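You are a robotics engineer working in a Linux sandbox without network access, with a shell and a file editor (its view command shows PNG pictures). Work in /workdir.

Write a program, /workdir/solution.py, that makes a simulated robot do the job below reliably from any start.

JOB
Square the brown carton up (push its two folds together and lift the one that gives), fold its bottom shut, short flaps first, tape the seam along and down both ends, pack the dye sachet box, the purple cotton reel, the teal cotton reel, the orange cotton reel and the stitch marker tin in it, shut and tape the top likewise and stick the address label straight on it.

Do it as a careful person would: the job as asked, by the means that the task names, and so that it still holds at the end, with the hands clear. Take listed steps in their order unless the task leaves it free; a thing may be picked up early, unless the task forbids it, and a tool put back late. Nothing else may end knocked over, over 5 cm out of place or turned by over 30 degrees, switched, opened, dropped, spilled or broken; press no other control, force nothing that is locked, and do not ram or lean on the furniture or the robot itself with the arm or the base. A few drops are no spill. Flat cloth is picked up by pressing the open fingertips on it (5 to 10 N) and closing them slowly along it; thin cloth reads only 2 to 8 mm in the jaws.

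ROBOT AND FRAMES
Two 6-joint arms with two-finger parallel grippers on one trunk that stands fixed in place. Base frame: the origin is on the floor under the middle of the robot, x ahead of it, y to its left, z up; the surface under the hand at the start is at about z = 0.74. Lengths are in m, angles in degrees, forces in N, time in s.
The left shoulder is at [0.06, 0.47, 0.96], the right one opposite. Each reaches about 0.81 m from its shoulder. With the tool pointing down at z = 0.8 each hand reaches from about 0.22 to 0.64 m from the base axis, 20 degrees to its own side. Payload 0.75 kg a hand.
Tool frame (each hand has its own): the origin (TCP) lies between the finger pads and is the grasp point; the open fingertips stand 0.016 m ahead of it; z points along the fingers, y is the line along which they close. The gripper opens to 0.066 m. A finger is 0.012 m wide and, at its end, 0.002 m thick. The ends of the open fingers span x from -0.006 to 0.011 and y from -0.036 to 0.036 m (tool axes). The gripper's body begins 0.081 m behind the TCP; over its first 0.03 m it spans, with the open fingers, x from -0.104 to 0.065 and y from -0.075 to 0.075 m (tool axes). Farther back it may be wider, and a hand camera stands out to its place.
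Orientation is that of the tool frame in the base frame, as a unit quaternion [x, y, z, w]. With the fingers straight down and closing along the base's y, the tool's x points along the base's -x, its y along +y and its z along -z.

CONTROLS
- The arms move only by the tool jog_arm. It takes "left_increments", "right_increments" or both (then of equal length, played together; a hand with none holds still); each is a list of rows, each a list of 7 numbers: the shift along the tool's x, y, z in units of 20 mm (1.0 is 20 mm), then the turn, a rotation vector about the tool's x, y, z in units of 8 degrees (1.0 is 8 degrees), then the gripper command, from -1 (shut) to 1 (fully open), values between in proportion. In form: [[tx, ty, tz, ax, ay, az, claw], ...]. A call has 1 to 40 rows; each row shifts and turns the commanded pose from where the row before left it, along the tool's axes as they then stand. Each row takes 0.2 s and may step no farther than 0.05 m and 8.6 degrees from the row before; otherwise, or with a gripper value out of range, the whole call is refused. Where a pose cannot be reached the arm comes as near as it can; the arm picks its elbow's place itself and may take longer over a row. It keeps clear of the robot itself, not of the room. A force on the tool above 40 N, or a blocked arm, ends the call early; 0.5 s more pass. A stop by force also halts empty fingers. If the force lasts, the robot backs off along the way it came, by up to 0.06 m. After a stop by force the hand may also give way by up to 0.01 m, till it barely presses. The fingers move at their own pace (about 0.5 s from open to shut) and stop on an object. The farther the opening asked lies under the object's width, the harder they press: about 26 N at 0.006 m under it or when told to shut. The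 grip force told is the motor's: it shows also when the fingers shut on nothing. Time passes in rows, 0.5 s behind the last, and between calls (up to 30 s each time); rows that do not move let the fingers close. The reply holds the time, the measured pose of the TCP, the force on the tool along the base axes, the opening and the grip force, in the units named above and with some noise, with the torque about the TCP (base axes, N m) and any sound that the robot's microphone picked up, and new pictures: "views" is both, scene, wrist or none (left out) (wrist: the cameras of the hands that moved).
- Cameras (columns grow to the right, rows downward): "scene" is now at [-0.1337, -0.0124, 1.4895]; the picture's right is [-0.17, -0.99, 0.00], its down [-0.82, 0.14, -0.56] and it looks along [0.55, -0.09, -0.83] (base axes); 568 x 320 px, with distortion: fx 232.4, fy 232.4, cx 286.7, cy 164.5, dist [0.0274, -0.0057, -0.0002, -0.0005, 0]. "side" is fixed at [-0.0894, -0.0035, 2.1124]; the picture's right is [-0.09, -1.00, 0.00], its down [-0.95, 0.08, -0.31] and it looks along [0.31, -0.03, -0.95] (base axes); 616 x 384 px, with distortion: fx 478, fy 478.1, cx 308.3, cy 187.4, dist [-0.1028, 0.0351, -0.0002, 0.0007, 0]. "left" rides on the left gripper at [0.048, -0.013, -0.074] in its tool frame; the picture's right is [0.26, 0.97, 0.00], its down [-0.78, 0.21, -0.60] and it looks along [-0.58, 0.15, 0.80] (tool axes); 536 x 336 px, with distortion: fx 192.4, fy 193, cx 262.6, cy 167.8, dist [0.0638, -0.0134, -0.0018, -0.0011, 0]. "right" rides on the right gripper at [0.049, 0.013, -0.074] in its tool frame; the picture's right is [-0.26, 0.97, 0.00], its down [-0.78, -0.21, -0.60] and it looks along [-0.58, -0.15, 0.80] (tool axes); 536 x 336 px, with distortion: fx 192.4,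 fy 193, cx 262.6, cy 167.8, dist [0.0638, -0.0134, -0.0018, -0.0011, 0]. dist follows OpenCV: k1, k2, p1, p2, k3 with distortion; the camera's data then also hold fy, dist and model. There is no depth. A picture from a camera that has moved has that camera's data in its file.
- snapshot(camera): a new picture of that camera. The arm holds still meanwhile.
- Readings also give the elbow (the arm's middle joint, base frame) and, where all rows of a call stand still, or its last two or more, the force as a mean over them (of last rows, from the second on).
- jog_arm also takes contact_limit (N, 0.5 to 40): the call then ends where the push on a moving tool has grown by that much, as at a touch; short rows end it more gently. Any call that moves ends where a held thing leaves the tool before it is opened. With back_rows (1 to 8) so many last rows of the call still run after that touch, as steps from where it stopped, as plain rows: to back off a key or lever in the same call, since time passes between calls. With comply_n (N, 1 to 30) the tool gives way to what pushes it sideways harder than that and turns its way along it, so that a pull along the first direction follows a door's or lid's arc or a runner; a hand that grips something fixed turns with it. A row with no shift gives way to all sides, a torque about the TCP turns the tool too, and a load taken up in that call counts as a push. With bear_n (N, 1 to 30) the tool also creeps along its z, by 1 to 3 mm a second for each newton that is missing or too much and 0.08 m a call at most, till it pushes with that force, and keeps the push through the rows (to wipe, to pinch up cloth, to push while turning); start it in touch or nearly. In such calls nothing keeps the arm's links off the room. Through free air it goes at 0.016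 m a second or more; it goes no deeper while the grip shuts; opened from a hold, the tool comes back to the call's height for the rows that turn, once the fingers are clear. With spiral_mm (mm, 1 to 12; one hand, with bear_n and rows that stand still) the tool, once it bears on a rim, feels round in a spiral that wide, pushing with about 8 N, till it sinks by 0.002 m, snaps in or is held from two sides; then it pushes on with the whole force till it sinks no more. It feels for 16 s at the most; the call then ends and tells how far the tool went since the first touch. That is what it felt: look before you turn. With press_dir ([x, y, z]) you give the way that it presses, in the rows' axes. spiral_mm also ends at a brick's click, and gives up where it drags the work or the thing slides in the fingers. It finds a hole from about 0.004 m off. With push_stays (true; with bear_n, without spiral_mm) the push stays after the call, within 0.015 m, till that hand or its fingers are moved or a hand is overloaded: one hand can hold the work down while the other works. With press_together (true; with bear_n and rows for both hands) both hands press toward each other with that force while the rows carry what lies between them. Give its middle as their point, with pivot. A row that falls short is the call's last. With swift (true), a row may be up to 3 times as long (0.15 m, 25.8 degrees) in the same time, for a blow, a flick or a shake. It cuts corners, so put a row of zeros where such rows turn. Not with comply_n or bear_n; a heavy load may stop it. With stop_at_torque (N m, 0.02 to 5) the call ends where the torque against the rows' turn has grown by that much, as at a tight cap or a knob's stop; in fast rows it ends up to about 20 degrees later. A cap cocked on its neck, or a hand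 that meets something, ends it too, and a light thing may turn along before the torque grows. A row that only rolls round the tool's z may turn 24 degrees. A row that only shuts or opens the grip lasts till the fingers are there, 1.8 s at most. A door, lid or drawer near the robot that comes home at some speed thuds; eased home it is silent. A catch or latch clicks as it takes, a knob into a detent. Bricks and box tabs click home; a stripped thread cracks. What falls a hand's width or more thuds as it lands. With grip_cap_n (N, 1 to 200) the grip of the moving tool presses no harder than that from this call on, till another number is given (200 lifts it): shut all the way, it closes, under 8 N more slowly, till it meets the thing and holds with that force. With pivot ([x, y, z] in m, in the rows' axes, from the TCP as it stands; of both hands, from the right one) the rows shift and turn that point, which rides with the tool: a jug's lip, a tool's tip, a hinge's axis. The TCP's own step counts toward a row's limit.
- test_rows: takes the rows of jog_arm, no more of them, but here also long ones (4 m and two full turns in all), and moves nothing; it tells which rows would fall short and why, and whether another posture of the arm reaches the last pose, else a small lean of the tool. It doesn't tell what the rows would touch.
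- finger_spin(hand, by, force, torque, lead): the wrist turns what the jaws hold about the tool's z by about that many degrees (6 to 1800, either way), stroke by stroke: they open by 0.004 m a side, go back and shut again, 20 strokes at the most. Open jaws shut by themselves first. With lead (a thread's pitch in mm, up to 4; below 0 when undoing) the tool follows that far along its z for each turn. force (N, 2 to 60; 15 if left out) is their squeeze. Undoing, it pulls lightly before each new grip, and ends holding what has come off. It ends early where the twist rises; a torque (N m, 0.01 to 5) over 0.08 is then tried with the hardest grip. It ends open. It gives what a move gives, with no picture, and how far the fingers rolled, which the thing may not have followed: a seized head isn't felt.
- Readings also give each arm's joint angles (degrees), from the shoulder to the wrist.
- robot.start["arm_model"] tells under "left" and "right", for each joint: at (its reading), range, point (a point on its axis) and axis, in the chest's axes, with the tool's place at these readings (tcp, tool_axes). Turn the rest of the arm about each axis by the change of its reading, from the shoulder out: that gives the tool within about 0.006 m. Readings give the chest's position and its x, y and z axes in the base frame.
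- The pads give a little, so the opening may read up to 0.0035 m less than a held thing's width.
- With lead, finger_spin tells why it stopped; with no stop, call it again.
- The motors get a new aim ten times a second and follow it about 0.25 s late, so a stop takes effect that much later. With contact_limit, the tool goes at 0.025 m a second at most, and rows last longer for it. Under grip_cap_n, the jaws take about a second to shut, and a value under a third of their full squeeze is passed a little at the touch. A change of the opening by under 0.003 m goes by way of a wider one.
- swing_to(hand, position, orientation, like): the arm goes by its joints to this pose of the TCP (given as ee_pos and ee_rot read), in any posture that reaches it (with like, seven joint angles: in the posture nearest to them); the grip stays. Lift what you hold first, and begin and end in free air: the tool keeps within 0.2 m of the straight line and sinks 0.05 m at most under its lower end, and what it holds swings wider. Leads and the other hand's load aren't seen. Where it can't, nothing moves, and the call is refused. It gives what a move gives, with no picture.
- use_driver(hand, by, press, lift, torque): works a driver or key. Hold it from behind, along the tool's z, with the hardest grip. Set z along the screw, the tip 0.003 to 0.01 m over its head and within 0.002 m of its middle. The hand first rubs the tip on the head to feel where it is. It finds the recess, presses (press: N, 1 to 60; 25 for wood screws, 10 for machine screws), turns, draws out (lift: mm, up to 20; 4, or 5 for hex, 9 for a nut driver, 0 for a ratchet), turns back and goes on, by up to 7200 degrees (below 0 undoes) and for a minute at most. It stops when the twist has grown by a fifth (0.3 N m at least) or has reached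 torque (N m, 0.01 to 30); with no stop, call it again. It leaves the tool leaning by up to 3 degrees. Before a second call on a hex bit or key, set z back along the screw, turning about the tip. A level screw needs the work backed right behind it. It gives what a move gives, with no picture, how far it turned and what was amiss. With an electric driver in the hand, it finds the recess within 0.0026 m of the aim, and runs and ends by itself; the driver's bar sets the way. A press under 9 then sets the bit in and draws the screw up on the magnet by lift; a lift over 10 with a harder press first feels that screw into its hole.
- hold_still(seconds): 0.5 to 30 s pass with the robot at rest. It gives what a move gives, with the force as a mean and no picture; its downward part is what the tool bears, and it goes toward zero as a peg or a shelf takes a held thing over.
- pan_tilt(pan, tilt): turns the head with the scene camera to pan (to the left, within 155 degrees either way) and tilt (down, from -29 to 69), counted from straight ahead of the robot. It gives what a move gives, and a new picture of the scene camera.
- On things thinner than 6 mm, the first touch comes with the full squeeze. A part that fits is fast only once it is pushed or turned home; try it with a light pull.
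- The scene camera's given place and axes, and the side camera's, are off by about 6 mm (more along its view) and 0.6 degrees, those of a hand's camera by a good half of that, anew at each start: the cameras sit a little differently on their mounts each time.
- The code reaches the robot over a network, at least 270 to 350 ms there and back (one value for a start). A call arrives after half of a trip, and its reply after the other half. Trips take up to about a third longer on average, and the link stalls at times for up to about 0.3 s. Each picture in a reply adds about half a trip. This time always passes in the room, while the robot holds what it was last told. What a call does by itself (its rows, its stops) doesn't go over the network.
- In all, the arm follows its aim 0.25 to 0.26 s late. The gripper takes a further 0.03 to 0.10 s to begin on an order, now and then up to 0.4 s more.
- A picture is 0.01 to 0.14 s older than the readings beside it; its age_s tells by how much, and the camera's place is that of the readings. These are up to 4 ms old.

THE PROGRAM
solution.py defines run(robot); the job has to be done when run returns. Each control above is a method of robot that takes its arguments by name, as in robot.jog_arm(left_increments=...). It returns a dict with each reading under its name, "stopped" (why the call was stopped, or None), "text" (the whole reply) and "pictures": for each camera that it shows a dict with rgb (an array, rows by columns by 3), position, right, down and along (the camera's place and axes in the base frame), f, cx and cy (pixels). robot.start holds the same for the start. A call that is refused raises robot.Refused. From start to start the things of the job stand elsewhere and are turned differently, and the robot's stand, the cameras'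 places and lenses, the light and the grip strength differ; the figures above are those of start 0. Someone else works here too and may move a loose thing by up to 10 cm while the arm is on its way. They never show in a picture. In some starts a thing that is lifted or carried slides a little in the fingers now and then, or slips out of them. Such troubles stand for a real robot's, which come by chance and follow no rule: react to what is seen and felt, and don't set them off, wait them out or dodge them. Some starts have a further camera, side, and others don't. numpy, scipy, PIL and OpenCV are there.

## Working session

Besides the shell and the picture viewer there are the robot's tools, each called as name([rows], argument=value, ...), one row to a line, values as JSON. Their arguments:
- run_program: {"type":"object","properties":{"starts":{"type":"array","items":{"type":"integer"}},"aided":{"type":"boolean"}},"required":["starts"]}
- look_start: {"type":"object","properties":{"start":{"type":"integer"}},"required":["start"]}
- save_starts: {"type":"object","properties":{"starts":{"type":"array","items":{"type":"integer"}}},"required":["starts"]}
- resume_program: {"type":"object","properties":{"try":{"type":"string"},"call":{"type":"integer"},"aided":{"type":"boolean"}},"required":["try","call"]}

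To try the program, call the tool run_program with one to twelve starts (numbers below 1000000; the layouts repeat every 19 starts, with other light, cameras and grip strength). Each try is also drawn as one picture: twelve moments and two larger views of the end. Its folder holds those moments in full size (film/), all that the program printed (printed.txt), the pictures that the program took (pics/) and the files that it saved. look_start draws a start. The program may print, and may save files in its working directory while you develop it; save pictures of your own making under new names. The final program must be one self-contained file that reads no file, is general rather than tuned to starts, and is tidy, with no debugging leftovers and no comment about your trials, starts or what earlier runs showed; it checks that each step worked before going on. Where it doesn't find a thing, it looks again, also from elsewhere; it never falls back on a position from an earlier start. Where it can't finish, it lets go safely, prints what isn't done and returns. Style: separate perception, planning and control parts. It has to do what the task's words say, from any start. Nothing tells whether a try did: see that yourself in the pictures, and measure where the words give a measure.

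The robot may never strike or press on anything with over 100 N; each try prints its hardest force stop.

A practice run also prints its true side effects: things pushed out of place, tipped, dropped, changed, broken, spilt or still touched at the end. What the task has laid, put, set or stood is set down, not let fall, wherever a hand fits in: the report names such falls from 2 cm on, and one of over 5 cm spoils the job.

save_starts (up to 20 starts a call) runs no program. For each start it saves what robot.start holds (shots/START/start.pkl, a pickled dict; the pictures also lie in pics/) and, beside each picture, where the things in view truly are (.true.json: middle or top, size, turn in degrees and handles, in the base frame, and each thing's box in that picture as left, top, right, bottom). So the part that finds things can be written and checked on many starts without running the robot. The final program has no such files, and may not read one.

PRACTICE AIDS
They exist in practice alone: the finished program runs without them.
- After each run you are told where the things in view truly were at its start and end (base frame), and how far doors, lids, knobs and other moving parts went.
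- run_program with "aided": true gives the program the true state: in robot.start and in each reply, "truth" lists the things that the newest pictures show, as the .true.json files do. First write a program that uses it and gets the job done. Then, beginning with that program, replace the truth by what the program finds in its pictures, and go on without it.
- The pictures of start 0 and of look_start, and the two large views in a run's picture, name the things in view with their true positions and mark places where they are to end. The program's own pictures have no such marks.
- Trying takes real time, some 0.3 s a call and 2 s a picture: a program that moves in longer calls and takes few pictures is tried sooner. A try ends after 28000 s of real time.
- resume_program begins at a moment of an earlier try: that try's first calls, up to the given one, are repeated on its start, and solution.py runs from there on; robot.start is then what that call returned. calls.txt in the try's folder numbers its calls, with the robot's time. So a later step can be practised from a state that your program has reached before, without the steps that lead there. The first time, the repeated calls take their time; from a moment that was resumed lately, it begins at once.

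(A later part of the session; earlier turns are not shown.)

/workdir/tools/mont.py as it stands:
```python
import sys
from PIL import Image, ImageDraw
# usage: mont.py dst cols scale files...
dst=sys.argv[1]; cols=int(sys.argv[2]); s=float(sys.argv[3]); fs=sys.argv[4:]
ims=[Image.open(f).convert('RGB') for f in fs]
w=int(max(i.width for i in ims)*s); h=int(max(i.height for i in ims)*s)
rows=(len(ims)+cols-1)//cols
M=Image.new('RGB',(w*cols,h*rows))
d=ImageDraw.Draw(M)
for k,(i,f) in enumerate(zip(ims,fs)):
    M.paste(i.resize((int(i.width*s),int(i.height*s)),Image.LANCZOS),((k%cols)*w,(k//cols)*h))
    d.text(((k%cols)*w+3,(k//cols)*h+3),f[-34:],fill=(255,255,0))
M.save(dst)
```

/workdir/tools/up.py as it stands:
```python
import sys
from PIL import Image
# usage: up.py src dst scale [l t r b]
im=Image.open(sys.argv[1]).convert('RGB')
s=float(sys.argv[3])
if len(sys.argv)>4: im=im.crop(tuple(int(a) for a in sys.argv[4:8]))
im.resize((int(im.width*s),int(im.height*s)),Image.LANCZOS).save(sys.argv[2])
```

View /workdir/view/a.png

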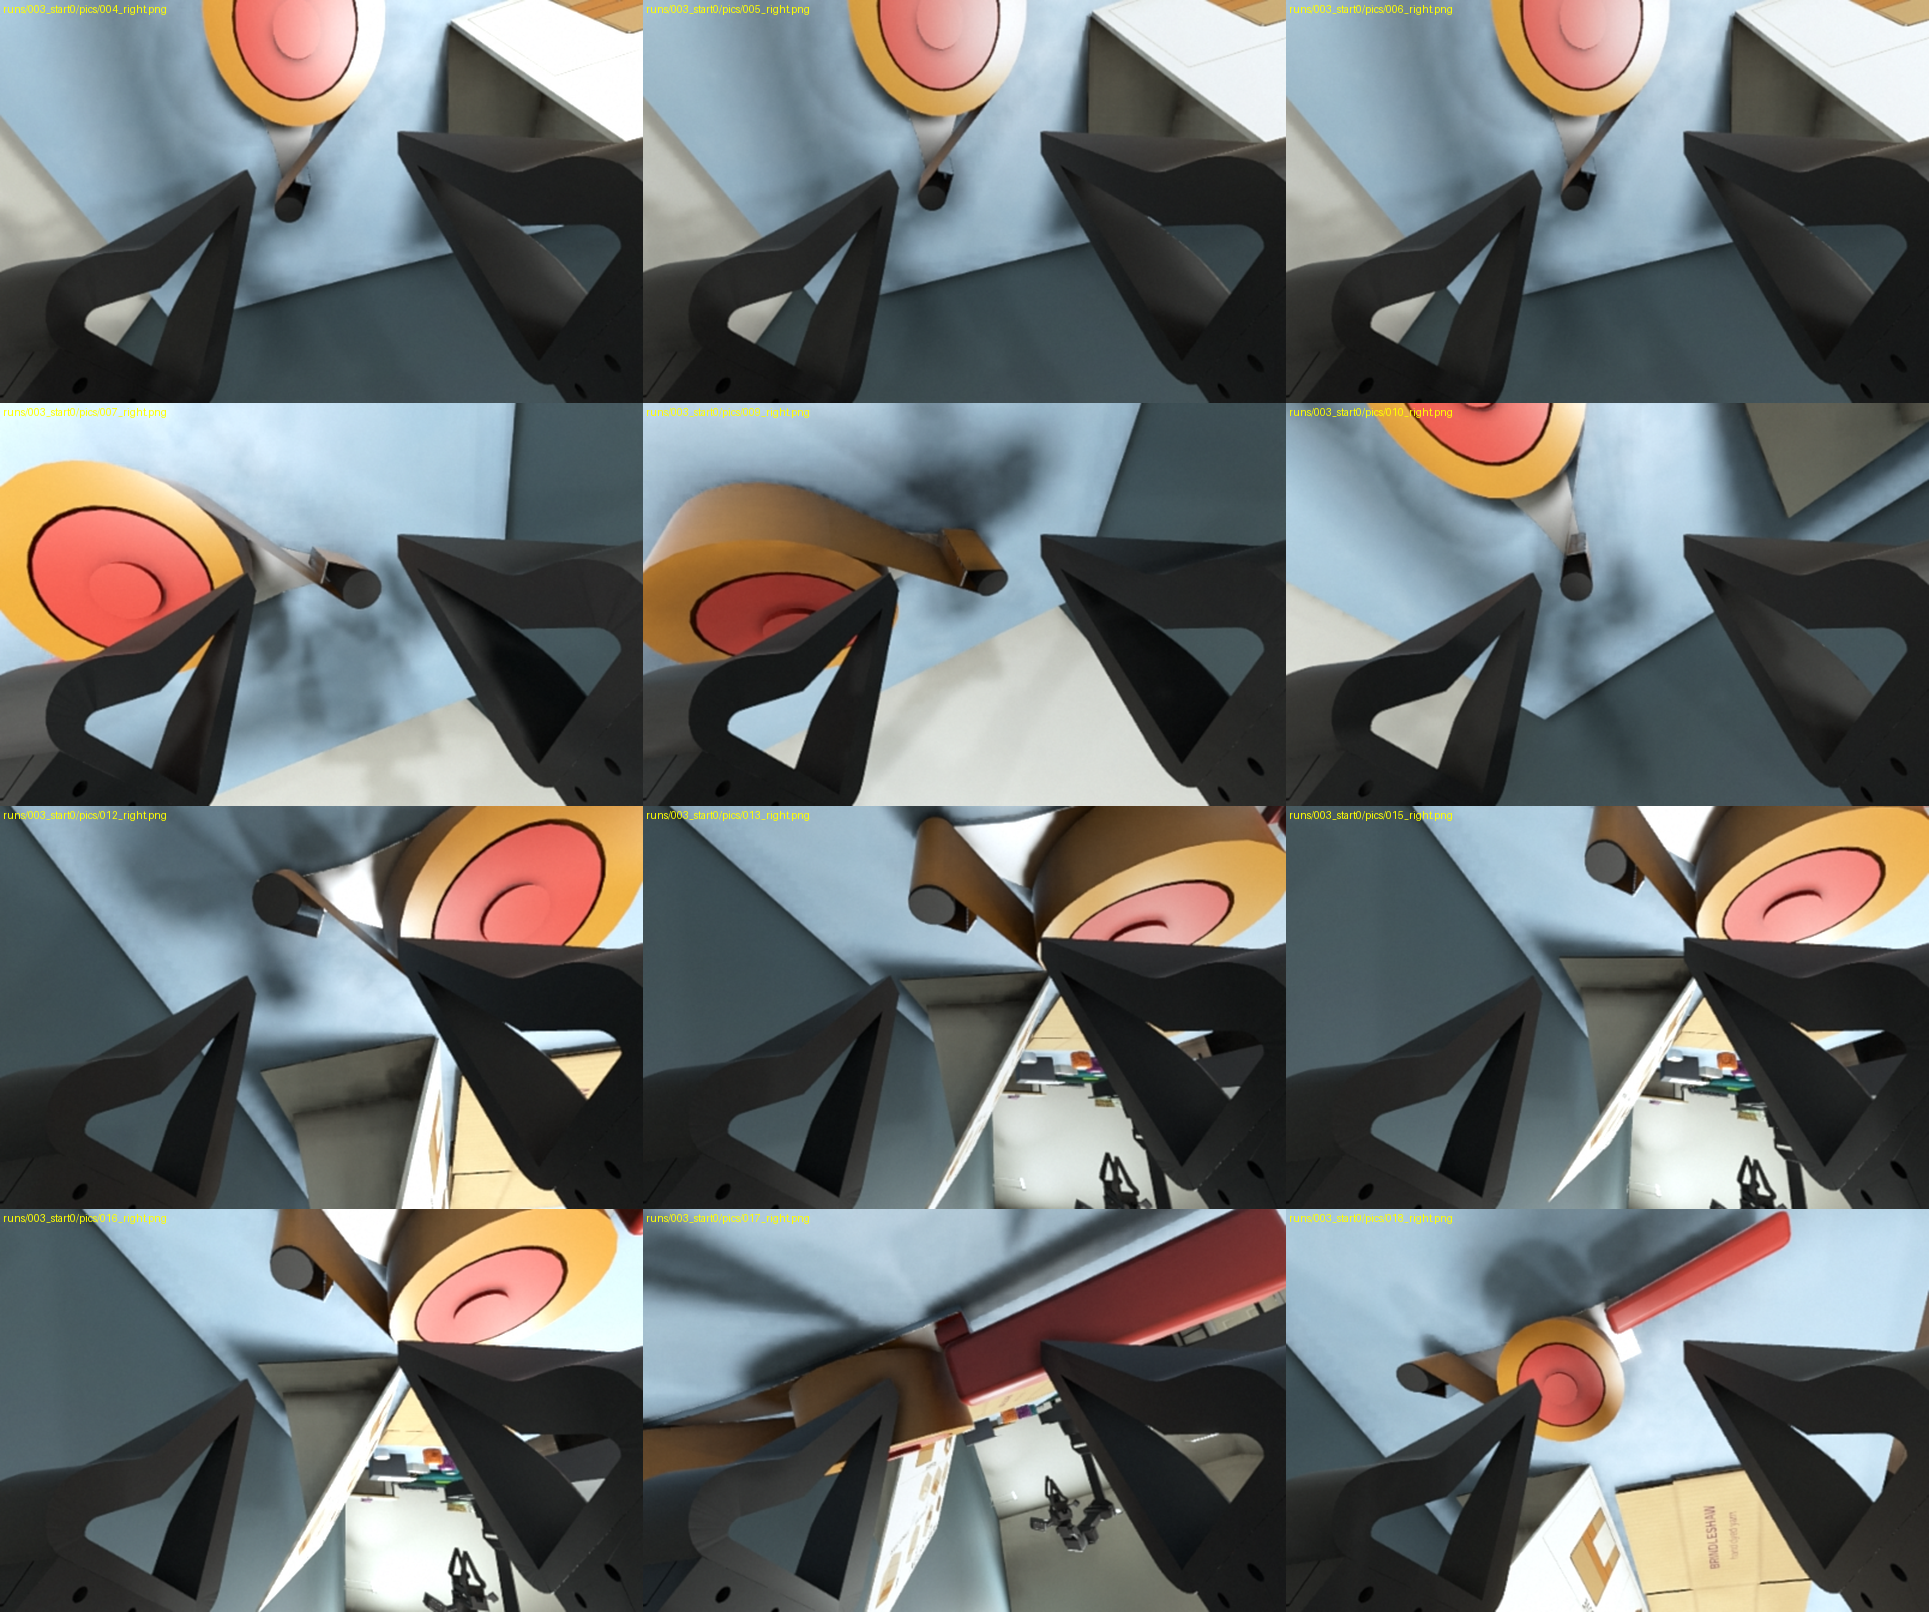

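```bash
cd /workdir
cat > dev/geo.py <<'E'
import numpy as np, json, pickle, time
import cv2
from scipy.spatial.transform import Rotation as Rot, Slerp
np.set_printoptions(precision=4,suppress=True,linewidth=200)
X,Y,Z=np.eye(3)
def unit(v):
    v=np.asarray(v,float); return v/np.linalg.norm(v)
def rot(axis,deg):
    return Rot.from_rotvec(unit(axis)*np.radians(deg)).as_matrix()
def rotvec(R):
    return np.degrees(Rot.from_matrix(R).as_rotvec())
def frame(z,x=None,y=None):
    z=unit(z)
    if x is None: x=np.cross(y,z)
    x=np.asarray(x,float); x=unit(x-z*(x@z)); return np.c_[x,np.cross(z,x),z]
DOWN=frame(-Z,-X)
SHOULDER={'left':np.array([0.06,0.47,0.96]),'right':np.array([0.06,-0.47,0.96])}
SIGN={'left':-1.0,'right':1.0}
UPPER,FORE,HAND=np.hypot(0.3,0.06),0.3,0.2
KINK=np.degrees(np.arctan2(0.06,0.3))
QLO=np.array([-175,-104,2,-175,-105,-175.]);QHI=np.array([175,70,178,175,126,175.])
TOOL0=np.c_[-Z,Y,X]
def chain(h,q):
    s=SIGN[h]
    R1=rot(Z,s*q[0]); p0=SHOULDER[h]
    el=p0+R1@rot(Y,q[1]+KINK)@Z*UPPER
    R3=R1@rot(Y,q[1]+q[2]-90); w=el+R3@X*FORE
    R4=R3@rot(X,s*q[3]); R5=R4@rot(Y,q[4]); R6=R5@rot(X,s*q[5])
    axes=np.array([s*Z,R1@Y,R1@Y,s*R3@X,R4@Y,s*R5@X]); pts=np.array([p0,p0,el,w,w,w])
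    return w+R6@X*HAND,R6@TOOL0,axes,pts
def fk(h,q): return chain(h,q)[:2]
def jac(h,q):
    p,R,a,o=chain(h,q); return np.r_[np.cross(a,p-o).T,a.T]
def ik_all(h,p,R):
    s=SIGN[h]; w=p-R[:,2]*HAND-SHOULDER[h]
    d=np.linalg.norm(w); r=np.hypot(w[0],w[1])
    c=(UPPER**2+d*d-FORE**2)/(2*UPPER*d); c2=(UPPER**2+FORE**2-d*d)/(2*UPPER*FORE)
    if abs(c)>1 or abs(c2)>1: return []
    q1=s*np.degrees(np.arctan2(w[1],w[0]))
    q2=np.degrees(np.arctan2(r,w[2])-np.arccos(c))-KINK
    q3=180-np.degrees(np.arccos(c2))+KINK
    M=(rot(Z,s*q1)@rot(Y,q2+q3-90)).T@R@TOOL0.T
    b=np.degrees(np.arccos(np.clip(M[0,0],-1,1)))
    a=np.degrees(np.arctan2(M[1,0],-M[2,0])); g=np.degrees(np.arctan2(M[0,1],M[0,2]))
    wrap=lambda t:(t+180)%360-180
    return [np.array([q1,q2,q3,s*a,b,s*g]),np.array([q1,q2,q3,wrap(s*a+180),-b,wrap(s*g+180)])]
def ik(h,p,R,near=None):
    sols=[q for q in ik_all(h,p,R) if np.all(q>=QLO) and np.all(q<=QHI)]
    if not sols: return None
    if near is None: return min(sols,key=lambda q:abs(q[3]))
    return min(sols,key=lambda q:np.abs(q-near).sum())
def q6(a): return np.array(a,float)[[0,1,3,4,5,6]]
class Cam:
    def __init__(s,pic):
        s.pos=np.array(pic['position'],float)
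        u,_,vt=np.linalg.svd(np.c_[pic['right'],pic['down'],pic['along']]); s.R=u@vt
        s.K=np.array([[pic['f'],0,pic['cx']],[0,pic.get('fy',pic['f']),pic['cy']],[0,0,1.]])
        s.dist=np.array(pic.get('dist',np.zeros(5)),float); s.rgb=pic.get('rgb')
    def project(s,P):
        P=np.asarray(P,float); c=(P-s.pos)@s.R; z=np.maximum(c[...,2],1e-3)
        x,y=c[...,0]/z,c[...,1]/z; r2=np.minimum(x*x+y*y,3.5); k1,k2,p1,p2,k3=s.dist
        f=1+r2*(k1+r2*(k2+r2*k3))
        xd=x*f+2*p1*x*y+p2*(r2+2*x*x); yd=y*f+p1*(r2+2*y*y)+2*p2*x*y
        return np.stack([s.K[0,0]*xd+s.K[0,2],s.K[1,1]*yd+s.K[1,2]],-1)
    def rays(s,uv):
        uv=np.asarray(uv,float).reshape(-1,1,2)
        n=cv2.undistortPointsIter(uv,s.K,s.dist,None,None,(3,30,1e-8)).reshape(-1,2)
        return np.c_[n,np.ones(len(n))]@s.R.T
    def on_plane(s,uv,z):
        d=s.rays(uv); return s.pos+d*((z-s.pos[2])/d[:,2])[:,None]
E
cat > dev/exp.py <<'E'
class Bot:
    def __init__(s,robot):
        s.r=robot; s.last=robot.start; s.log=[]
        s.grip={h:2*s.last[h+'_opening']/0.066-1 if s.last[h+'_grasp_force']<3 else -1.0 for h in('left','right')}
        s.grip={h:float(np.clip(g,-1,1)) for h,g in s.grip.items()}
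        s.cmd={h:s.pose(h) for h in('left','right')}
        s.rec('start',{})
    def rec(s,name,kw):
        r={k:v for k,v in s.last.items() if k not in('pictures',)}
        s.log.append(dict(name=name,kw=kw,r=r,cmd={h:(c[0].copy(),c[1].copy()) for h,c in s.cmd.items()},pics=s.last.get('pictures')))
    def save(s): pickle.dump(s.log,open('log.pkl','wb'))
    def pose(s,h):
        return np.array(s.last[h+'_ee_pos']),Rot.from_quat(s.last[h+'_ee_rot']).as_matrix()
    def q(s,h): return q6(s.last[h+'_joint angles'])
    def rows(s,h,poses):
        p0,R0=s.cmd[h]; out=[]
        for w in poses:
            p,R=np.array(w[0],float),w[1]
            if len(w)>2: s.grip[h]=w[2]
            out.append([float(v) for v in list(R0.T@(p-p0)/0.02)+list(rotvec(R0.T@R)/8)+[s.grip[h]]]); p0,R0=p,R
        s.cmd[h]=(p0,R0); return out
    def play(s,paths,tag='',**kw):
        n=max(len(v) for v in paths.values())
        paths={h:list(v)+[v[-1]]*(n-len(v)) for h,v in paths.items()}
        for h,v in paths.items():
            bad=[i for i,w in enumerate(v) if ik(h,np.array(w[0],float),w[1]) is None]
            if bad: print('UNREACHABLE',h,bad,v[bad[0]][0])
        for i in range(0,n,40):
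            k=dict(kw)
            if i+40<n: k.pop('views',None)
            a={h+'_increments':s.rows(h,v[i:i+40]) for h,v in paths.items()}
            s.last=s.r.jog_arm(**a,**k); s.rec('jog',dict(a,**k))
            if s.last['stopped']: break
        for h in paths: s.report(h,tag)
        if s.last['stopped']:
            print('  STOP',s.last['stopped'])
            for h in paths: s.cmd[h]=s.pose(h)
        for l in s.last['text'].split('\n'):
            if not any(l.startswith(k) for k in('time_s','left_','right_','chest','head','left joints','right joints')): print('  TEXT',l[:300])
        return s.last
    def report(s,h,tag=''):
        p,R=s.cmd[h]; q,Q=s.pose(h)
        print(f"{len(s.log)-1} {tag} t={s.last['time_s']} {h[0]} at {q} e {np.round((q-p)*1000,1)} r {np.round(rotvec(Q@R.T),1)} F {s.last[h+'_wrist_force']} o {s.last[h+'_opening']} g {s.last[h+'_grasp_force']}")
    def line(s,a,b,n):
        rv=rotvec(a[1].T@b[1])
        return [(a[0]+(np.array(b[0])-a[0])*t,a[1]@Rot.from_rotvec(np.radians(rv)*t).as_matrix()) for t in np.arange(1,n+1)/n]
    def count(s,a,b,step,astep=8):
        return int(max(1,np.ceil(np.linalg.norm(np.array(b[0])-a[0])/step),np.ceil(np.linalg.norm(rotvec(a[1].T@b[1]))/astep)))
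    def move(s,h,p,R=None,step=0.03,grip=None,astep=8,**kw):
        b=(np.array(p,float),s.cmd[h][1] if R is None else R)
        if grip is not None: s.grip[h]=grip
        return s.play({h:s.line(s.cmd[h],b,s.count(s.cmd[h],b,step,astep))},**kw)
    def via(s,h,pts,step=0.03,astep=8,**kw):
        a=s.cmd[h]; path=[]
        for b in pts:
            b=(np.array(b[0],float),b[1]); path+=s.line(a,b,s.count(a,b,step,astep)); a=b
        return s.play({h:path},**kw)
    def move2(s,l,r,step=0.03,**kw):
        g={'left':(np.array(l[0],float),l[1]),'right':(np.array(r[0],float),r[1])}
        n=max(s.count(s.cmd[h],g[h],step) for h in g)
        return s.play({h:s.line(s.cmd[h],g[h],n) for h in g},**kw)
    def jaw(s,h,g,n=3,**kw):
        s.grip[h]=g; return s.play({h:[s.cmd[h]]*n},**kw)
    def swing(s,h,p,R,**kw):
        s.last=s.r.swing_to(hand=h,position=[float(v) for v in p],orientation=[float(v) for v in Rot.from_matrix(R).as_quat()],**kw)
        s.cmd[h]=(np.array(p,float),R); s.rec('swing',dict(hand=h)); s.report(h,'swing')
    def snap(s,c):
        r=s.r.snapshot(camera=c); s.last=dict(s.last,**r); s.rec('snap',{}); return r
    def head(s,pan,tilt):
        s.last=s.r.pan_tilt(pan=pan,tilt=tilt); s.rec('head',{})
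    def truth(s):
        return {t['name']:t for t in s.last.get('truth',[])}
    def carton(s,tag=''):
        T=s.truth(); o=[]
        for n,t in T.items():
            if n.startswith('brown carton ') and 'now' in t: o.append(n[13:].replace(' flap','').replace('bottom','B').replace('top','T')+'=%.0f'%t['now'])
        c=T.get('brown carton'); i=T.get('brown carton inside')
        print('   ',tag,'CARTON',c and (c['centre'],c['yaw'],c['tilt']),i and i['top'],' | '.join(sorted(o)))
def run(robot):
    b=Bot(robot)
    try: go(b)
    finally: b.save()
E
cat > tools/mk.sh <<'E'
#!/bin/bash
# mk.sh file : build an experiment
cd /workdir; cat dev/geo.py dev/exp.py "$@" > solution.py; python3 -m py_compile solution.py
E
chmod +x tools/mk.sh
python3 - <<'E'
exec(open('/workdir/dev/geo.py').read())
for h,q,p,qt in [('left',[12.8, 21.0, 0.0, 107.6, 46.5, 52.4, -107.0],[0.449, 0.264, 0.8702],[0.672, 0.672, -0.217, 0.222]),('right',[-43.1, 48.5, 0.0, 64.1, 19.1, 87.1, -137.7],[0.4535, -0.7491, 0.821],[0.689, -0.686, -0.168, -0.163]),('right',[43.6, 8.3, 0.0, 100.6, -12.8, 58.2, 48.9],[0.3987, -0.199, 0.9602],[-0.003, 0.989, 0.011, 0.15])]:
    P,R=fk(h,q6(q)); Q=Rot.from_quat(qt).as_matrix(); print(P-p,rotvec(R.T@Q),ik(h,np.array(p),Q))
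E
cat > dev/e1.py <<'E'
def go(b):
    rng=np.random.default_rng(1)
    b.head(-10,50)
    for k in range(24):
        g={}
        for h,yy in(('left',(0.05,0.35)),('right',(-0.55,-0.2))):
            while True:
                p=np.array([rng.uniform(.27,.42),rng.uniform(*yy),rng.uniform(.88,1.02)])
                R=rot(X,rng.uniform(-35,35))@rot(Y,rng.uniform(-25,10))@rot(Z,rng.uniform(-50,50))@DOWN
                if ik(h,p,R) is not None and (p-R[:,2]*0.15)[1]*(-SIGN[h])>(0.05 if h=='left' else 0.15): break
            g[h]=(p,R)
        b.move2(g['left'],g['right'],views='wrist' if k%2==0 else 'none')
    b.swing('right',[0.35,-0.3,0.9],DOWN)
    b.move('right',[0.35,-0.3,0.85])
    b.move('right',[0.35,-0.46,0.8])
    b.move('right',[0.35,-0.46,0.72],step=0.005,contact_limit=5)
    b.jaw('right',1)
    b.move('right',[0.35,-0.46,0.85])
    b.move('right',[0.35,-0.46,0.8])
    b.move('right',[0.35,-0.46,0.72],step=0.005)
    b.move('right',[0.35,-0.46,0.85])
E
tools/mk.sh dev/e1.py
```

```text
[ 0.0003 -0.0003 -0.0002] [-0.0487  0.0283 -0.0878] [  12.7817   20.9035  107.7088   46.4868   52.3471 -106.926 ]
[ 0.0003  0.0001 -0.0006] [-0.0259 -0.0357  0.0397] [ -43.1316   48.4414   64.1058   19.0933   87.2032 -137.6709]
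[ 0.0005  0.     -0.0001] [-0.0184  0.0037 -0.1108] [ 43.6415   8.222  100.6785 -12.7928  58.1968  48.8251]
```

run_program(starts=[0,10], aided=true)

```text
start 0: the program ran to its end; ended at 85 s after 34 calls; force stops 1, the hardest at 51 N; side effects: none; picture: runs/004_start0/film.png
truly, at the start (base frame, m): brown carton middle [0.423, -0.14, 0.742], turned -93.0 degrees; dye sachet box middle [0.375, 0.277, 0.755], turned 152.0 degrees; brown carton inside top [0.378, -0.138, 0.818], turned -93.0 degrees; purple cotton reel middle [0.33, 0.113, 0.761], turned -58.0 degrees; teal cotton reel middle [0.291, 0.198, 0.761], turned 88.0 degrees; orange cotton reel middle [0.391, 0.032, 0.761], turned 100.0 degrees; stitch marker tin middle [0.533, 0.047, 0.753], turned 99.0 degrees; address label middle [0.478, 0.156, 0.815], turned -92.0 degrees; brown carton left bottom flap middle [0.34, -0.1, 0.748], turned to 0.0 degrees (shut 90.0, open 0.0); brown carton front bottom flap middle [0.334, -0.135, 0.742], turned to 0.0 degrees (shut 90.0, open 0.0); brown carton left wall middle [0.425, -0.105, 0.748], turned to 2.0 degrees (shut 90.0, open 0.0); label feeder middle [0.504, 0.155, 0.777], turned -92.0 degrees; brown carton back bottom flap middle [0.326, -0.285, 0.751], turned to 0.0 degrees (shut 90.0, open 0.0); brown carton back wall middle [0.415, -0.29, 0.751], turned to 178.0 degrees (shut 90.0, open 0.0); brown carton left top flap middle [0.51, -0.11, 0.748], turned to 0.0 degrees (shut 90.0, open 0.0); brown carton front top flap middle [0.512, -0.145, 0.742], turned to 0.0 degrees (shut 90.0, open 0.0)
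truly, at the end (base frame, m): brown carton middle [0.423, -0.14, 0.742], turned -93.0 degrees; dye sachet box middle [0.375, 0.277, 0.755], turned 152.0 degrees; brown carton inside top [0.378, -0.138, 0.818], turned -93.0 degrees; purple cotton reel middle [0.33, 0.113, 0.761], turned -58.0 degrees; teal cotton reel middle [0.291, 0.198, 0.761], turned 88.0 degrees; orange cotton reel middle [0.391, 0.032, 0.761], turned 100.0 degrees; stitch marker tin middle [0.533, 0.047, 0.753], turned 99.0 degrees; address label middle [0.478, 0.156, 0.815], turned -92.0 degrees; brown carton right bottom flap middle [0.328, -0.32, 0.744], turned to -0.0 degrees (shut 90.0, open 0.0); brown carton right wall middle [0.413, -0.325, 0.744], turned to 2.0 degrees (shut 90.0, open 0.0); label feeder middle [0.504, 0.155, 0.777], turned -92.0 degrees; brown carton back bottom flap middle [0.326, -0.285, 0.751], turned to 0.0 degrees (shut 90.0, open 0.0); brown carton back wall middle [0.415, -0.29, 0.751], turned to 178.0 degrees (shut 90.0, open 0.0); brown carton right top flap middle [0.498, -0.329, 0.744], turned to -0.0 degrees (shut 90.0, open 0.0); red tape gun middle [0.503, -0.588, 0.769], turned 9.0 degrees; brown carton back top flap middle [0.503, -0.295, 0.751], turned to 0.0 degrees (shut 90.0, open 0.0)
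truly, parts that move: brown carton left bottom flap turns from 90 (shut) to 0 (open) degrees: 0 at the start, 0 to 0 on the way, 0 at the end; brown carton front bottom flap turns from 90 (shut) to 0 (open) degrees: 0 at the start, 0 to 0 on the way, 0 at the end; brown carton left wall turns from 90 (shut) to 0 (open) degrees: 2 at the start, 2 to 2 on the way, 2 at the end; brown carton back bottom flap turns from 90 (shut) to 0 (open) degrees: 0 at the start, 0 to 0 on the way, 0 at the end; brown carton back wall turns from 90 (shut) to 0 (open) degrees: 178 at the start, 178 to 178 on the way, 178 at the end; brown carton left top flap turns from 90 (shut) to 0 (open) degrees: 0 at the start, 0 to 0 on the way, 0 at the end; brown carton front top flap turns from 90 (shut) to 0 (open) degrees: 0 at the start, 0 to 0 on the way, 0 at the end; brown carton back top flap turns from 90 (shut) to 0 (open) degrees: 0 at the start, 0 to 0 on the way, 0 at the end
.3] r [0.7 0.3 0.2] F [-4.5, -5.3, -0.8] o 0.066 g 0.1
23  t=60.6 l at [0.3033 0.1749 0.9402] e [ 0.8  0.5 -4.7] r [0.5 0.5 0.1] F [5.4, -10.3, -0.7] o 0.066 g 0.1
23  t=60.6 r at [ 0.3922 -0.5242  0.8909] e [-1.7  4.2 -2.1] r [ 1.1  0.3 -0.7] F [-7.3, 3.1, -0.6] o 0.066 g 0.1
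24  t=63.1 l at [0.2905 0.1683 0.9296] e [0.7 2.3 2.1] r [ 0.1 -0.   0.1] F [-3.9, 8.6, 0.3] o 0.066 g 0.0
24  t=63.1 r at [ 0.407  -0.3317  0.8957] e [-2.   0.5 -0.6] r [1.2 0.6 0.2] F [-6.3, -5.1, -0.8] o 0.066 g 0.1
25  t=66.7 l at [0.3657 0.2341 0.8887] e [ 0.9 -0.8  4.2] r [-0.2 -0.1 -0.3] F [-1.3, 0.7, 3.3] o 0.066 g 0.1
25  t=66.7 r at [ 0.3711 -0.307   0.9006] e [ 0.6  0.5 -2.3] r [-0.1  0.5 -0.8] F [6.2, 8.2, -2.7] o 0.066 g 0.0
26 swing t=68.6 r at [ 0.3483 -0.301   0.8924] e [-1.7 -1.  -7.6] r [-0.9  1.   0.3] F [9.0, 5.6, -1.2] o 0.066 g 0.1
27  t=69.9 r at [ 0.3488 -0.3003  0.8496] e [-1.2 -0.3 -0.4] r [-0.1  0.1  0.2] F [1.5, 0.7, 4.1] o 0.066 g 0.1
28  t=71.9 r at [ 0.3507 -0.4593  0.8   ] e [0.7 0.7 0. ] r [ 0.1  0.1 -0.2] F [2.4, -0.9, 4.3] o 0.066 g 0.1
29  t=75.1 r at [ 0.3495 -0.4599  0.7568] e [-0.5  0.1 36.8] r [ 0.   0.3 -0.5] F [-3.9, 0.0, 2.1] o 0.0658 g 0.0
  STOP stopped in row 12 (right hand): the force on the tool changed by as much as was asked; the commanded pose now lies on the row's line, as far along as the tool got
  TEXT stopped in row 12 (right hand): the force on the tool changed by as much as was asked; the commanded pose now lies on the row's line, as far along as the tool got
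30  t=76.6 r at [ 0.3495 -0.4599  0.7569] e [0.  0.  0.1] r [-0.1  0.1  0.1] F [-3.5, 0.6, 0.6] o 0.066 g 0.2
31  t=78.2 r at [ 0.3454 -0.4596  0.8434] e [-4.6  0.4 -6.6] r [-0.1  1.1  0.1] F [-1.4, -0.1, -7.3] o 0.066 g 0.0
32  t=79.5 r at [ 0.3518 -0.4598  0.8029] e [1.8 0.2 2.9] r [-0.  -0.6  0.2] F [1.9, 0.5, 4.2] o 0.066 g 0.0
33  t=83.2 r at [ 0.3532 -0.4598  0.7567] e [ 3.2  0.2 36.7] r [-0.  -0.8 -1.6] F [-5.0, 0.7, 5.0] o 0.0658 g 0.1
  STOP stopped in row 14 (right hand): the force on the tool passed its limit at 51 N (the readings are from after the stop); the commanded pose is now the measured one
  TEXT stops so far: 1, the hardest at 51 N
  TEXT stopped in row 14 (right hand): the force on the tool passed its limit at 51 N (the readings are from after the stop); the commanded pose is now the measured one
34  t=84.9 r at [ 0.3446 -0.4598  0.8445] e [-5.4  0.2 -5.5] r [0.  1.  0.2] F [-0.9, -0.7, -7.3] o 0.066 g 0.0
  TEXT stops so far: 1, the hardest at 51 N

start 10: the program ran to its end; ended at 82 s after 34 calls; force stops 1, the hardest at 53 N; side effects: none; picture: runs/004_start10/film.png
truly, at the start (base frame, m): brown carton middle [0.392, -0.195, 0.742], turned -90.0 degrees; dye sachet box middle [0.415, 0.146, 0.755], turned -175.0 degrees; brown carton inside top [0.347, -0.195, 0.818], turned -90.0 degrees; purple cotton reel middle [0.404, 0.007, 0.761], turned 70.0 degrees; teal cotton reel middle [0.302, 0.127, 0.761], turned -179.0 degrees; orange cotton reel middle [0.474, 0.215, 0.761], turned 111.0 degrees; stitch marker tin middle [0.329, 0.013, 0.753], turned 104.0 degrees; address label middle [0.512, 0.08, 0.815], turned -90.0 degrees; brown carton left wall middle [0.392, -0.16, 0.748], turned to 2.0 degrees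 (shut 90.0, open 0.0); brown carton left top flap middle [0.477, -0.16, 0.748], turned to 0.0 degrees (shut 90.0, open 0.0); brown carton front top flap middle [0.481, -0.195, 0.742], turned to 0.0 degrees (shut 90.0, open 0.0); brown carton left bottom flap middle [0.307, -0.16, 0.748], turned to 0.0 degrees (shut 90.0, open 0.0); brown carton front bottom flap middle [0.303, -0.195, 0.742], turned to 0.0 degrees (shut 90.0, open 0.0); brown carton back wall middle [0.392, -0.345, 0.751], turned to 178.0 degrees (shut 90.0, open 0.0); brown carton back top flap middle [0.481, -0.345, 0.751], turned to 0.0 degrees (shut 90.0, open 0.0); brown carton back bottom flap middle [0.303, -0.345, 0.751], turned to 0.0 degrees (shut 90.0, open 0.0)
truly, at the end (base frame, m): brown carton middle [0.395, -0.196, 0.742], turned -92.0 degrees; dye sachet box middle [0.415, 0.146, 0.755], turned -175.0 degrees; brown carton inside top [0.35, -0.195, 0.818], turned -92.0 degrees; purple cotton reel middle [0.404, 0.007, 0.761], turned 70.0 degrees; teal cotton reel middle [0.302, 0.127, 0.761], turned -179.0 degrees; orange cotton reel middle [0.474, 0.215, 0.761], turned 111.0 degrees; stitch marker tin middle [0.329, 0.013, 0.753], turned 104.0 degrees; address label middle [0.512, 0.08, 0.815], turned -90.0 degrees; brown carton back bottom flap middle [0.302, -0.343, 0.751], turned to -0.0 degrees (shut 90.0, open 0.0); brown carton back wall middle [0.391, -0.346, 0.751], turned to 178.0 degrees (shut 90.0, open 0.0); red tape gun middle [0.421, -0.606, 0.769], turned 10.0 degrees; brown carton back top flap middle [0.479, -0.348, 0.751], turned to 0.0 degrees (shut 90.0, open 0.0); label feeder middle [0.538, 0.08, 0.777], turned -90.0 degrees; brown carton front bottom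 flap middle [0.306, -0.194, 0.742], turned to 0.0 degrees (shut 90.0, open 0.0); brown carton front top flap middle [0.484, -0.199, 0.742], turned to -0.0 degrees (shut 90.0, open 0.0); brown carton left bottom flap middle [0.311, -0.159, 0.748], turned to 0.0 degrees (shut 90.0, open 0.0)
truly, parts that move: brown carton left wall turns from 90 (shut) to 0 (open) degrees: 2 at the start, 2 to 2 on the way, 2 at the end; brown carton left top flap turns from 90 (shut) to 0 (open) degrees: 0 at the start, 0 to 0 on the way, 0 at the end; brown carton front top flap turns from 90 (shut) to 0 (open) degrees: 0 at the start, 0 to 0 on the way, -0 at the end; brown carton left bottom flap turns from 90 (shut) to 0 (open) degrees: 0 at the start, 0 to 0 on the way, 0 at the end; brown carton front bottom flap turns from 90 (shut) to 0 (open) degrees: 0 at the start, 0 to 0 on the way, 0 at the end; brown carton back wall turns from 90 (shut) to 0 (open) degrees: 178 at the start, 178 to 178 on the way, 178 at the end; brown carton back top flap turns from 90 (shut) to 0 (open) degrees: 0 at the start, 0 to 0 on the way, 0 at the end; brown carton back bottom flap turns from 90 (shut) to 0 (open) degrees: 0 at the start, 0 to 0 on the way, -0 at the end
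F [-4.5, -5.8, -0.9] o 0.0659 g 0.0
23  t=59.1 l at [0.3032 0.174  0.9403] e [ 0.7 -0.4 -4.6] r [0.4 0.5 0.3] F [5.2, -10.1, -1.8] o 0.0659 g 0.1
23  t=59.1 r at [ 0.3917 -0.5251  0.8926] e [-2.2  3.3 -0.4] r [ 0.7 -0.  -0.5] F [-8.0, 4.2, -0.9] o 0.0659 g 0.0
24  t=61.6 l at [0.2908 0.1688 0.9301] e [1.  2.8 2.6] r [ 0.  -0.1 -0. ] F [-4.0, 8.3, -0.3] o 0.0659 g 0.1
24  t=61.6 r at [ 0.4047 -0.3329  0.8961] e [-4.3 -0.7 -0.2] r [0.6 0.2 0.1] F [-7.6, -5.6, 0.7] o 0.0659 g 0.1
25  t=65.1 l at [0.3658 0.2326 0.8894] e [ 1.  -2.3  4.9] r [-0.7 -0.2 -0.6] F [0.9, -0.8, 4.1] o 0.0659 g 0.0
25  t=65.1 r at [ 0.372  -0.3075  0.8996] e [ 1.5 -0.  -3.3] r [-0.1  0.2 -0.9] F [6.3, 8.0, -3.0] o 0.0659 g 0.0
26 swing t=67.0 r at [ 0.348  -0.3005  0.8926] e [-2.  -0.5 -7.4] r [-0.8  1.1  0.5] F [9.3, 5.2, -0.9] o 0.0659 g 0.0
27  t=68.2 r at [ 0.3497 -0.2989  0.8504] e [-0.3  1.1  0.4] r [-0.1  0.3  0.1] F [2.0, 0.6, 4.3] o 0.0659 g 0.1
28  t=70.2 r at [ 0.3502 -0.4575  0.7982] e [ 0.2  2.5 -1.8] r [0.1 0.2 0. ] F [2.3, -0.5, 4.4] o 0.0659 g 0.1
29  t=72.9 r at [ 0.3494 -0.459   0.7642] e [-0.6  1.  44.2] r [0.1 0.2 0.2] F [-1.5, -0.6, 2.0] o 0.0659 g 0.0
  STOP stopped in row 10 (right hand): the force on the tool changed by as much as was asked; the commanded pose now lies on the row's line, as far along as the tool got
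  TEXT stopped in row 10 (right hand): the force on the tool changed by as much as was asked; the commanded pose now lies on the row's line, as far along as the tool got
30  t=74.3 r at [ 0.3494 -0.459   0.7643] e [0.  0.  0.1] r [-0.   0.  -0.1] F [-1.4, -0.3, 0.5] o 0.0659 g 0.0
31  t=75.8 r at [ 0.3447 -0.4598  0.8443] e [-5.3  0.2 -5.7] r [-0.   1.  -0.1] F [-0.6, -0.1, -7.1] o 0.0659 g 0.1
32  t=77.0 r at [ 0.3543 -0.4601  0.8039] e [ 4.3 -0.1  3.9] r [ 0.  -0.3 -0.2] F [1.9, 0.4, 2.7] o 0.0659 g 0.1
33  t=80.4 r at [ 0.3544 -0.4604  0.7643] e [ 4.4 -0.4 44.3] r [ 0.  -0.8  1.5] F [-5.1, -0.9, 5.0] o 0.0659 g 0.0
  STOP stopped in row 12 (right hand): the force on the tool passed its limit at 53 N (the readings are from after the stop); the commanded pose is now the measured one
  TEXT stops so far: 1, the hardest at 53 N
  TEXT stopped in row 12 (right hand): the force on the tool passed its limit at 53 N (the readings are from after the stop); the commanded pose is now the measured one
34  t=81.8 r at [ 0.3425 -0.4607  0.8438] e [-7.5 -0.7 -6.2] r [-0.1  1.  -0.5] F [-0.1, -0.1, -6.5] o 0.0659 g 0.0
  TEXT stops so far: 1, the hardest at 53 N
```

```bash
cd /workdir; ls runs; ls runs/*start10
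```

```text
002_start0
003_start0
004_start0
004_start10
calls.txt
film
film.png
log.pkl
pics
printed.txt
solution.py
```

```bash
cd /workdir; sed -i 's/^def run(robot):/_LOG=open("log.txt","w")\ndef print(*a):\n    _LOG.write(" ".join(str(x) for x in a)+"\\n"); _LOG.flush()\ndef run(robot):/' dev/exp.py
cat > tools/an1.py <<'E'
exec(open('/workdir/dev/geo.py').read())
import sys
for run in ['004_start0','004_start10']:
    L=pickle.load(open(f'/workdir/runs/{run}/log.pkl','rb'))
    for h in('left','right'):
        E=[];T=[]
        for e in L[2:26]:
            r=e['r']; q=q6(r[h+'_joint angles'])
            qm=ik(h,np.array(r[h+'_ee_pos']),Rot.from_quat(r[h+'_ee_rot']).as_matrix(),q)
            qc=ik(h,*e['cmd'][h],q)
            tau=jac(h,q).T@np.r_[r[h+'_wrist_force'],r[h+'_wrist_torque']]
            E.append(qc-q);T.append(tau)
        E=np.array(E);T=np.array(T)
        print(run,h)
        for j in range(6):
            a=np.polyfit(T[:,j],E[:,j],1); print(j,'deg/Nm %.2f off %.2f res %.2f | e std %.2f max %.2f tau max %.2f'%(a[0],a[1],np.std(E[:,j]-np.polyval(a,T[:,j])),E[:,j].std(),abs(E[:,j]).max(),abs(T[:,j]).max()))
        if run=='004_start0' and h=='right':
            dq=np.diff([q6(e['r'][h+'_joint angles']) for e in L[1:26]],axis=0)
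            for i in range(14): print(np.round(dq[i]),np.round(E[i],2),np.round(T[i],2))
E
python3 tools/an1.py
cat > tools/ov.py <<'E'
exec(open('/workdir/dev/geo.py').read())
L=pickle.load(open('/workdir/runs/004_start0/log.pkl','rb'))
ims=[]
for e in L[2:14:2]:
  for h in('left','right'):
    c=Cam(e['pics'][h]); im=c.rgb.copy()
    for t in e['r']['truth']:
        if 'reel' in t['name'] or 'tin' in t['name']:
            a=np.linspace(0,6.3,30); P=np.c_[t['centre'][0]+.0245*np.cos(a),t['centre'][1]+.0245*np.sin(a),a*0+t['foot_top_z'][1]]
            cv2.polylines(im,[np.int32(c.project(P)*16)],True,(255,0,0),1,cv2.LINE_AA,4)
    Rz=rot(Z,-3); o=np.array([.423,-.14,.752])
    P=np.array([[-.123,.11,0],[.123,.11,0],[.123,-.26,0],[-.123,-.26,0],[-.123,.11,0]]); P=np.concatenate([np.linspace(P[i],P[i+1],20) for i in range(4)])@Rz.T+o
    cv2.polylines(im,[np.int32(c.project(P)*16)],True,(255,0,0),1,cv2.LINE_AA,4)
    ims.append(im)
M=np.vstack([np.hstack(ims[i:i+3]) for i in range(0,12,3)])
cv2.imwrite('/workdir/view/a.png',M[...,::-1])
E
python3 tools/ov.py
```

```text
004_start0 left
0 deg/Nm -0.09 off 0.05 res 0.16 | e std 0.17 max 0.41 tau max 1.53
1 deg/Nm 0.07 off 0.09 res 0.57 | e std 0.57 max 0.91 tau max 1.99
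2 deg/Nm -0.15 off -0.09 res 0.25 | e std 0.46 max 1.07 tau max 3.50
3 deg/Nm 0.28 off -0.19 res 0.28 | e std 0.29 max 0.59 tau max 0.39
4 deg/Nm -0.01 off 0.07 res 0.32 | e std 0.32 max 0.76 tau max 2.67
5 deg/Nm -0.46 off 0.15 res 0.27 | e std 0.27 max 0.65 tau max 0.08
004_start0 right
0 deg/Nm -0.07 off 0.26 res 0.24 | e std 0.24 max 0.82 tau max 1.30
1 deg/Nm 0.01 off -0.09 res 0.51 | e std 0.51 max 0.90 tau max 1.79
2 deg/Nm -0.20 off -0.13 res 0.22 | e std 0.52 max 0.99 tau max 3.30
3 deg/Nm -0.42 off -0.86 res 0.47 | e std 0.49 max 1.96 tau max 0.54
4 deg/Nm 0.14 off 0.22 res 0.31 | e std 0.35 max 0.91 tau max 1.78
5 deg/Nm 1.69 off 0.71 res 0.47 | e std 0.48 max 1.74 tau max 0.09
[-25.  -5.  26. -28.  -4. -21.] [ 0.05  0.23  0.55 -0.93 -0.14  0.38] [ 0.2  -0.81 -1.12 -0.17  0.04  0.  ]
[-10. -32.  25.  10. -14. -58.] [ 0.03 -0.32  0.01 -0.42  0.63 -0.17] [ 0.55 -0.21 -2.45 -0.16 -1.17 -0.03]
[-38.  15.  -9.  38.   2. -43.] [ 0.19 -0.   -0.9  -0.77  0.24  0.67] [ 0.56  0.56  2.8  -0.38  1.15 -0.01]
[ 22.  -5.  -2. -19.  -4.  44.] [ 0.82 -0.9  -0.62 -1.44  0.19  1.53] [-0.13  1.79  1.85 -0.02 -0.17  0.04]
[-29.   4.  -1.  18.  21.  -5.] [ 0.37 -0.18 -0.82 -0.55  0.28  0.79] [ 0.37  0.35  2.42 -0.5   0.81  0.01]
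[ 56.  19. -14. -49.  -8.  22.] [ 0.15  0.5  -0.44 -1.25  0.47  0.78] [-0.92  0.34  2.81  0.54  1.4  -0.01]
[-24. -18.  13.   3. -20.  37.] [ 0.29 -0.86  0.27 -1.    0.27  0.89] [ 0.78 -0.05 -2.8  -0.4  -1.6  -0.07]
[18. -8. 17. 43. -8. -9.] [ 0.37 -0.26  0.12 -0.2  -0.08  0.54] [-0.44  0.07 -2.27 -0.01 -1.24 -0.03]
[ -3.  20. -12. -57.  -1.  -8.] [ 0.04  0.38 -0.51 -1.41  0.26  0.63] [-0.55 -0.16  1.84  0.4   1.39  0.04]
[ 24.  -0. -19.  26.  19.  47.] [ 0.04 -0.05 -0.66 -0.04  0.45  0.31] [ 0.12  1.06  2.19  0.22  0.66 -0.06]
[-22.   0.  -1.  31.  -8. -85.] [ 0.1   0.25 -0.52 -0.27  0.06 -0.04] [ 0.44  0.87  3.3  -0.35  1.61 -0.01]
[  6.  -6.  23.   3. -19.  76.] [ 0.23 -0.78  0.45 -0.68 -0.29  0.45] [-0.33  0.19 -2.77  0.2  -1.51 -0.01]
[ -32.  -16.   20.   14.    4. -123.] [-0.12 -0.8   0.15 -1.11  0.4   0.83] [-0.61 -0.04 -2.23  0.16 -1.7  -0.09]
[ 58.  24. -45. -42.  32. 137.] [ 0.26  0.63 -0.99 -0.17  0.68  0.4 ] [-0.2   0.61  2.84  0.01  1.4  -0.02]
004_start10 left
0 deg/Nm -0.24 off 0.05 res 0.23 | e std 0.26 max 0.49 tau max 1.04
1 deg/Nm -0.03 off 0.11 res 0.60 | e std 0.60 max 1.00 tau max 1.97
2 deg/Nm -0.17 off -0.06 res 0.31 | e std 0.54 max 0.95 tau max 3.57
3 deg/Nm 0.03 off -0.41 res 0.27 | e std 0.27 max 0.99 tau max 0.48
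4 deg/Nm 0.06 off -0.05 res 0.33 | e std 0.34 max 0.61 tau max 2.56
5 deg/Nm -2.40 off 0.31 res 0.31 | e std 0.33 max 0.93 tau max 0.09
004_start10 right
0 deg/Nm -0.12 off 0.16 res 0.28 | e std 0.29 max 0.82 tau max 1.34
1 deg/Nm 0.22 off -0.09 res 0.51 | e std 0.53 max 1.17 tau max 1.46
2 deg/Nm -0.20 off -0.13 res 0.30 | e std 0.60 max 1.20 tau max 3.17
3 deg/Nm -0.15 off -0.50 res 0.46 | e std 0.46 max 1.76 tau max 0.68
4 deg/Nm 0.13 off 0.17 res 0.25 | e std 0.31 max 0.64 tau max 1.93
5 deg/Nm -0.06 off 0.42 res 0.49 | e std 0.49 max 1.94 tau max 0.08
```

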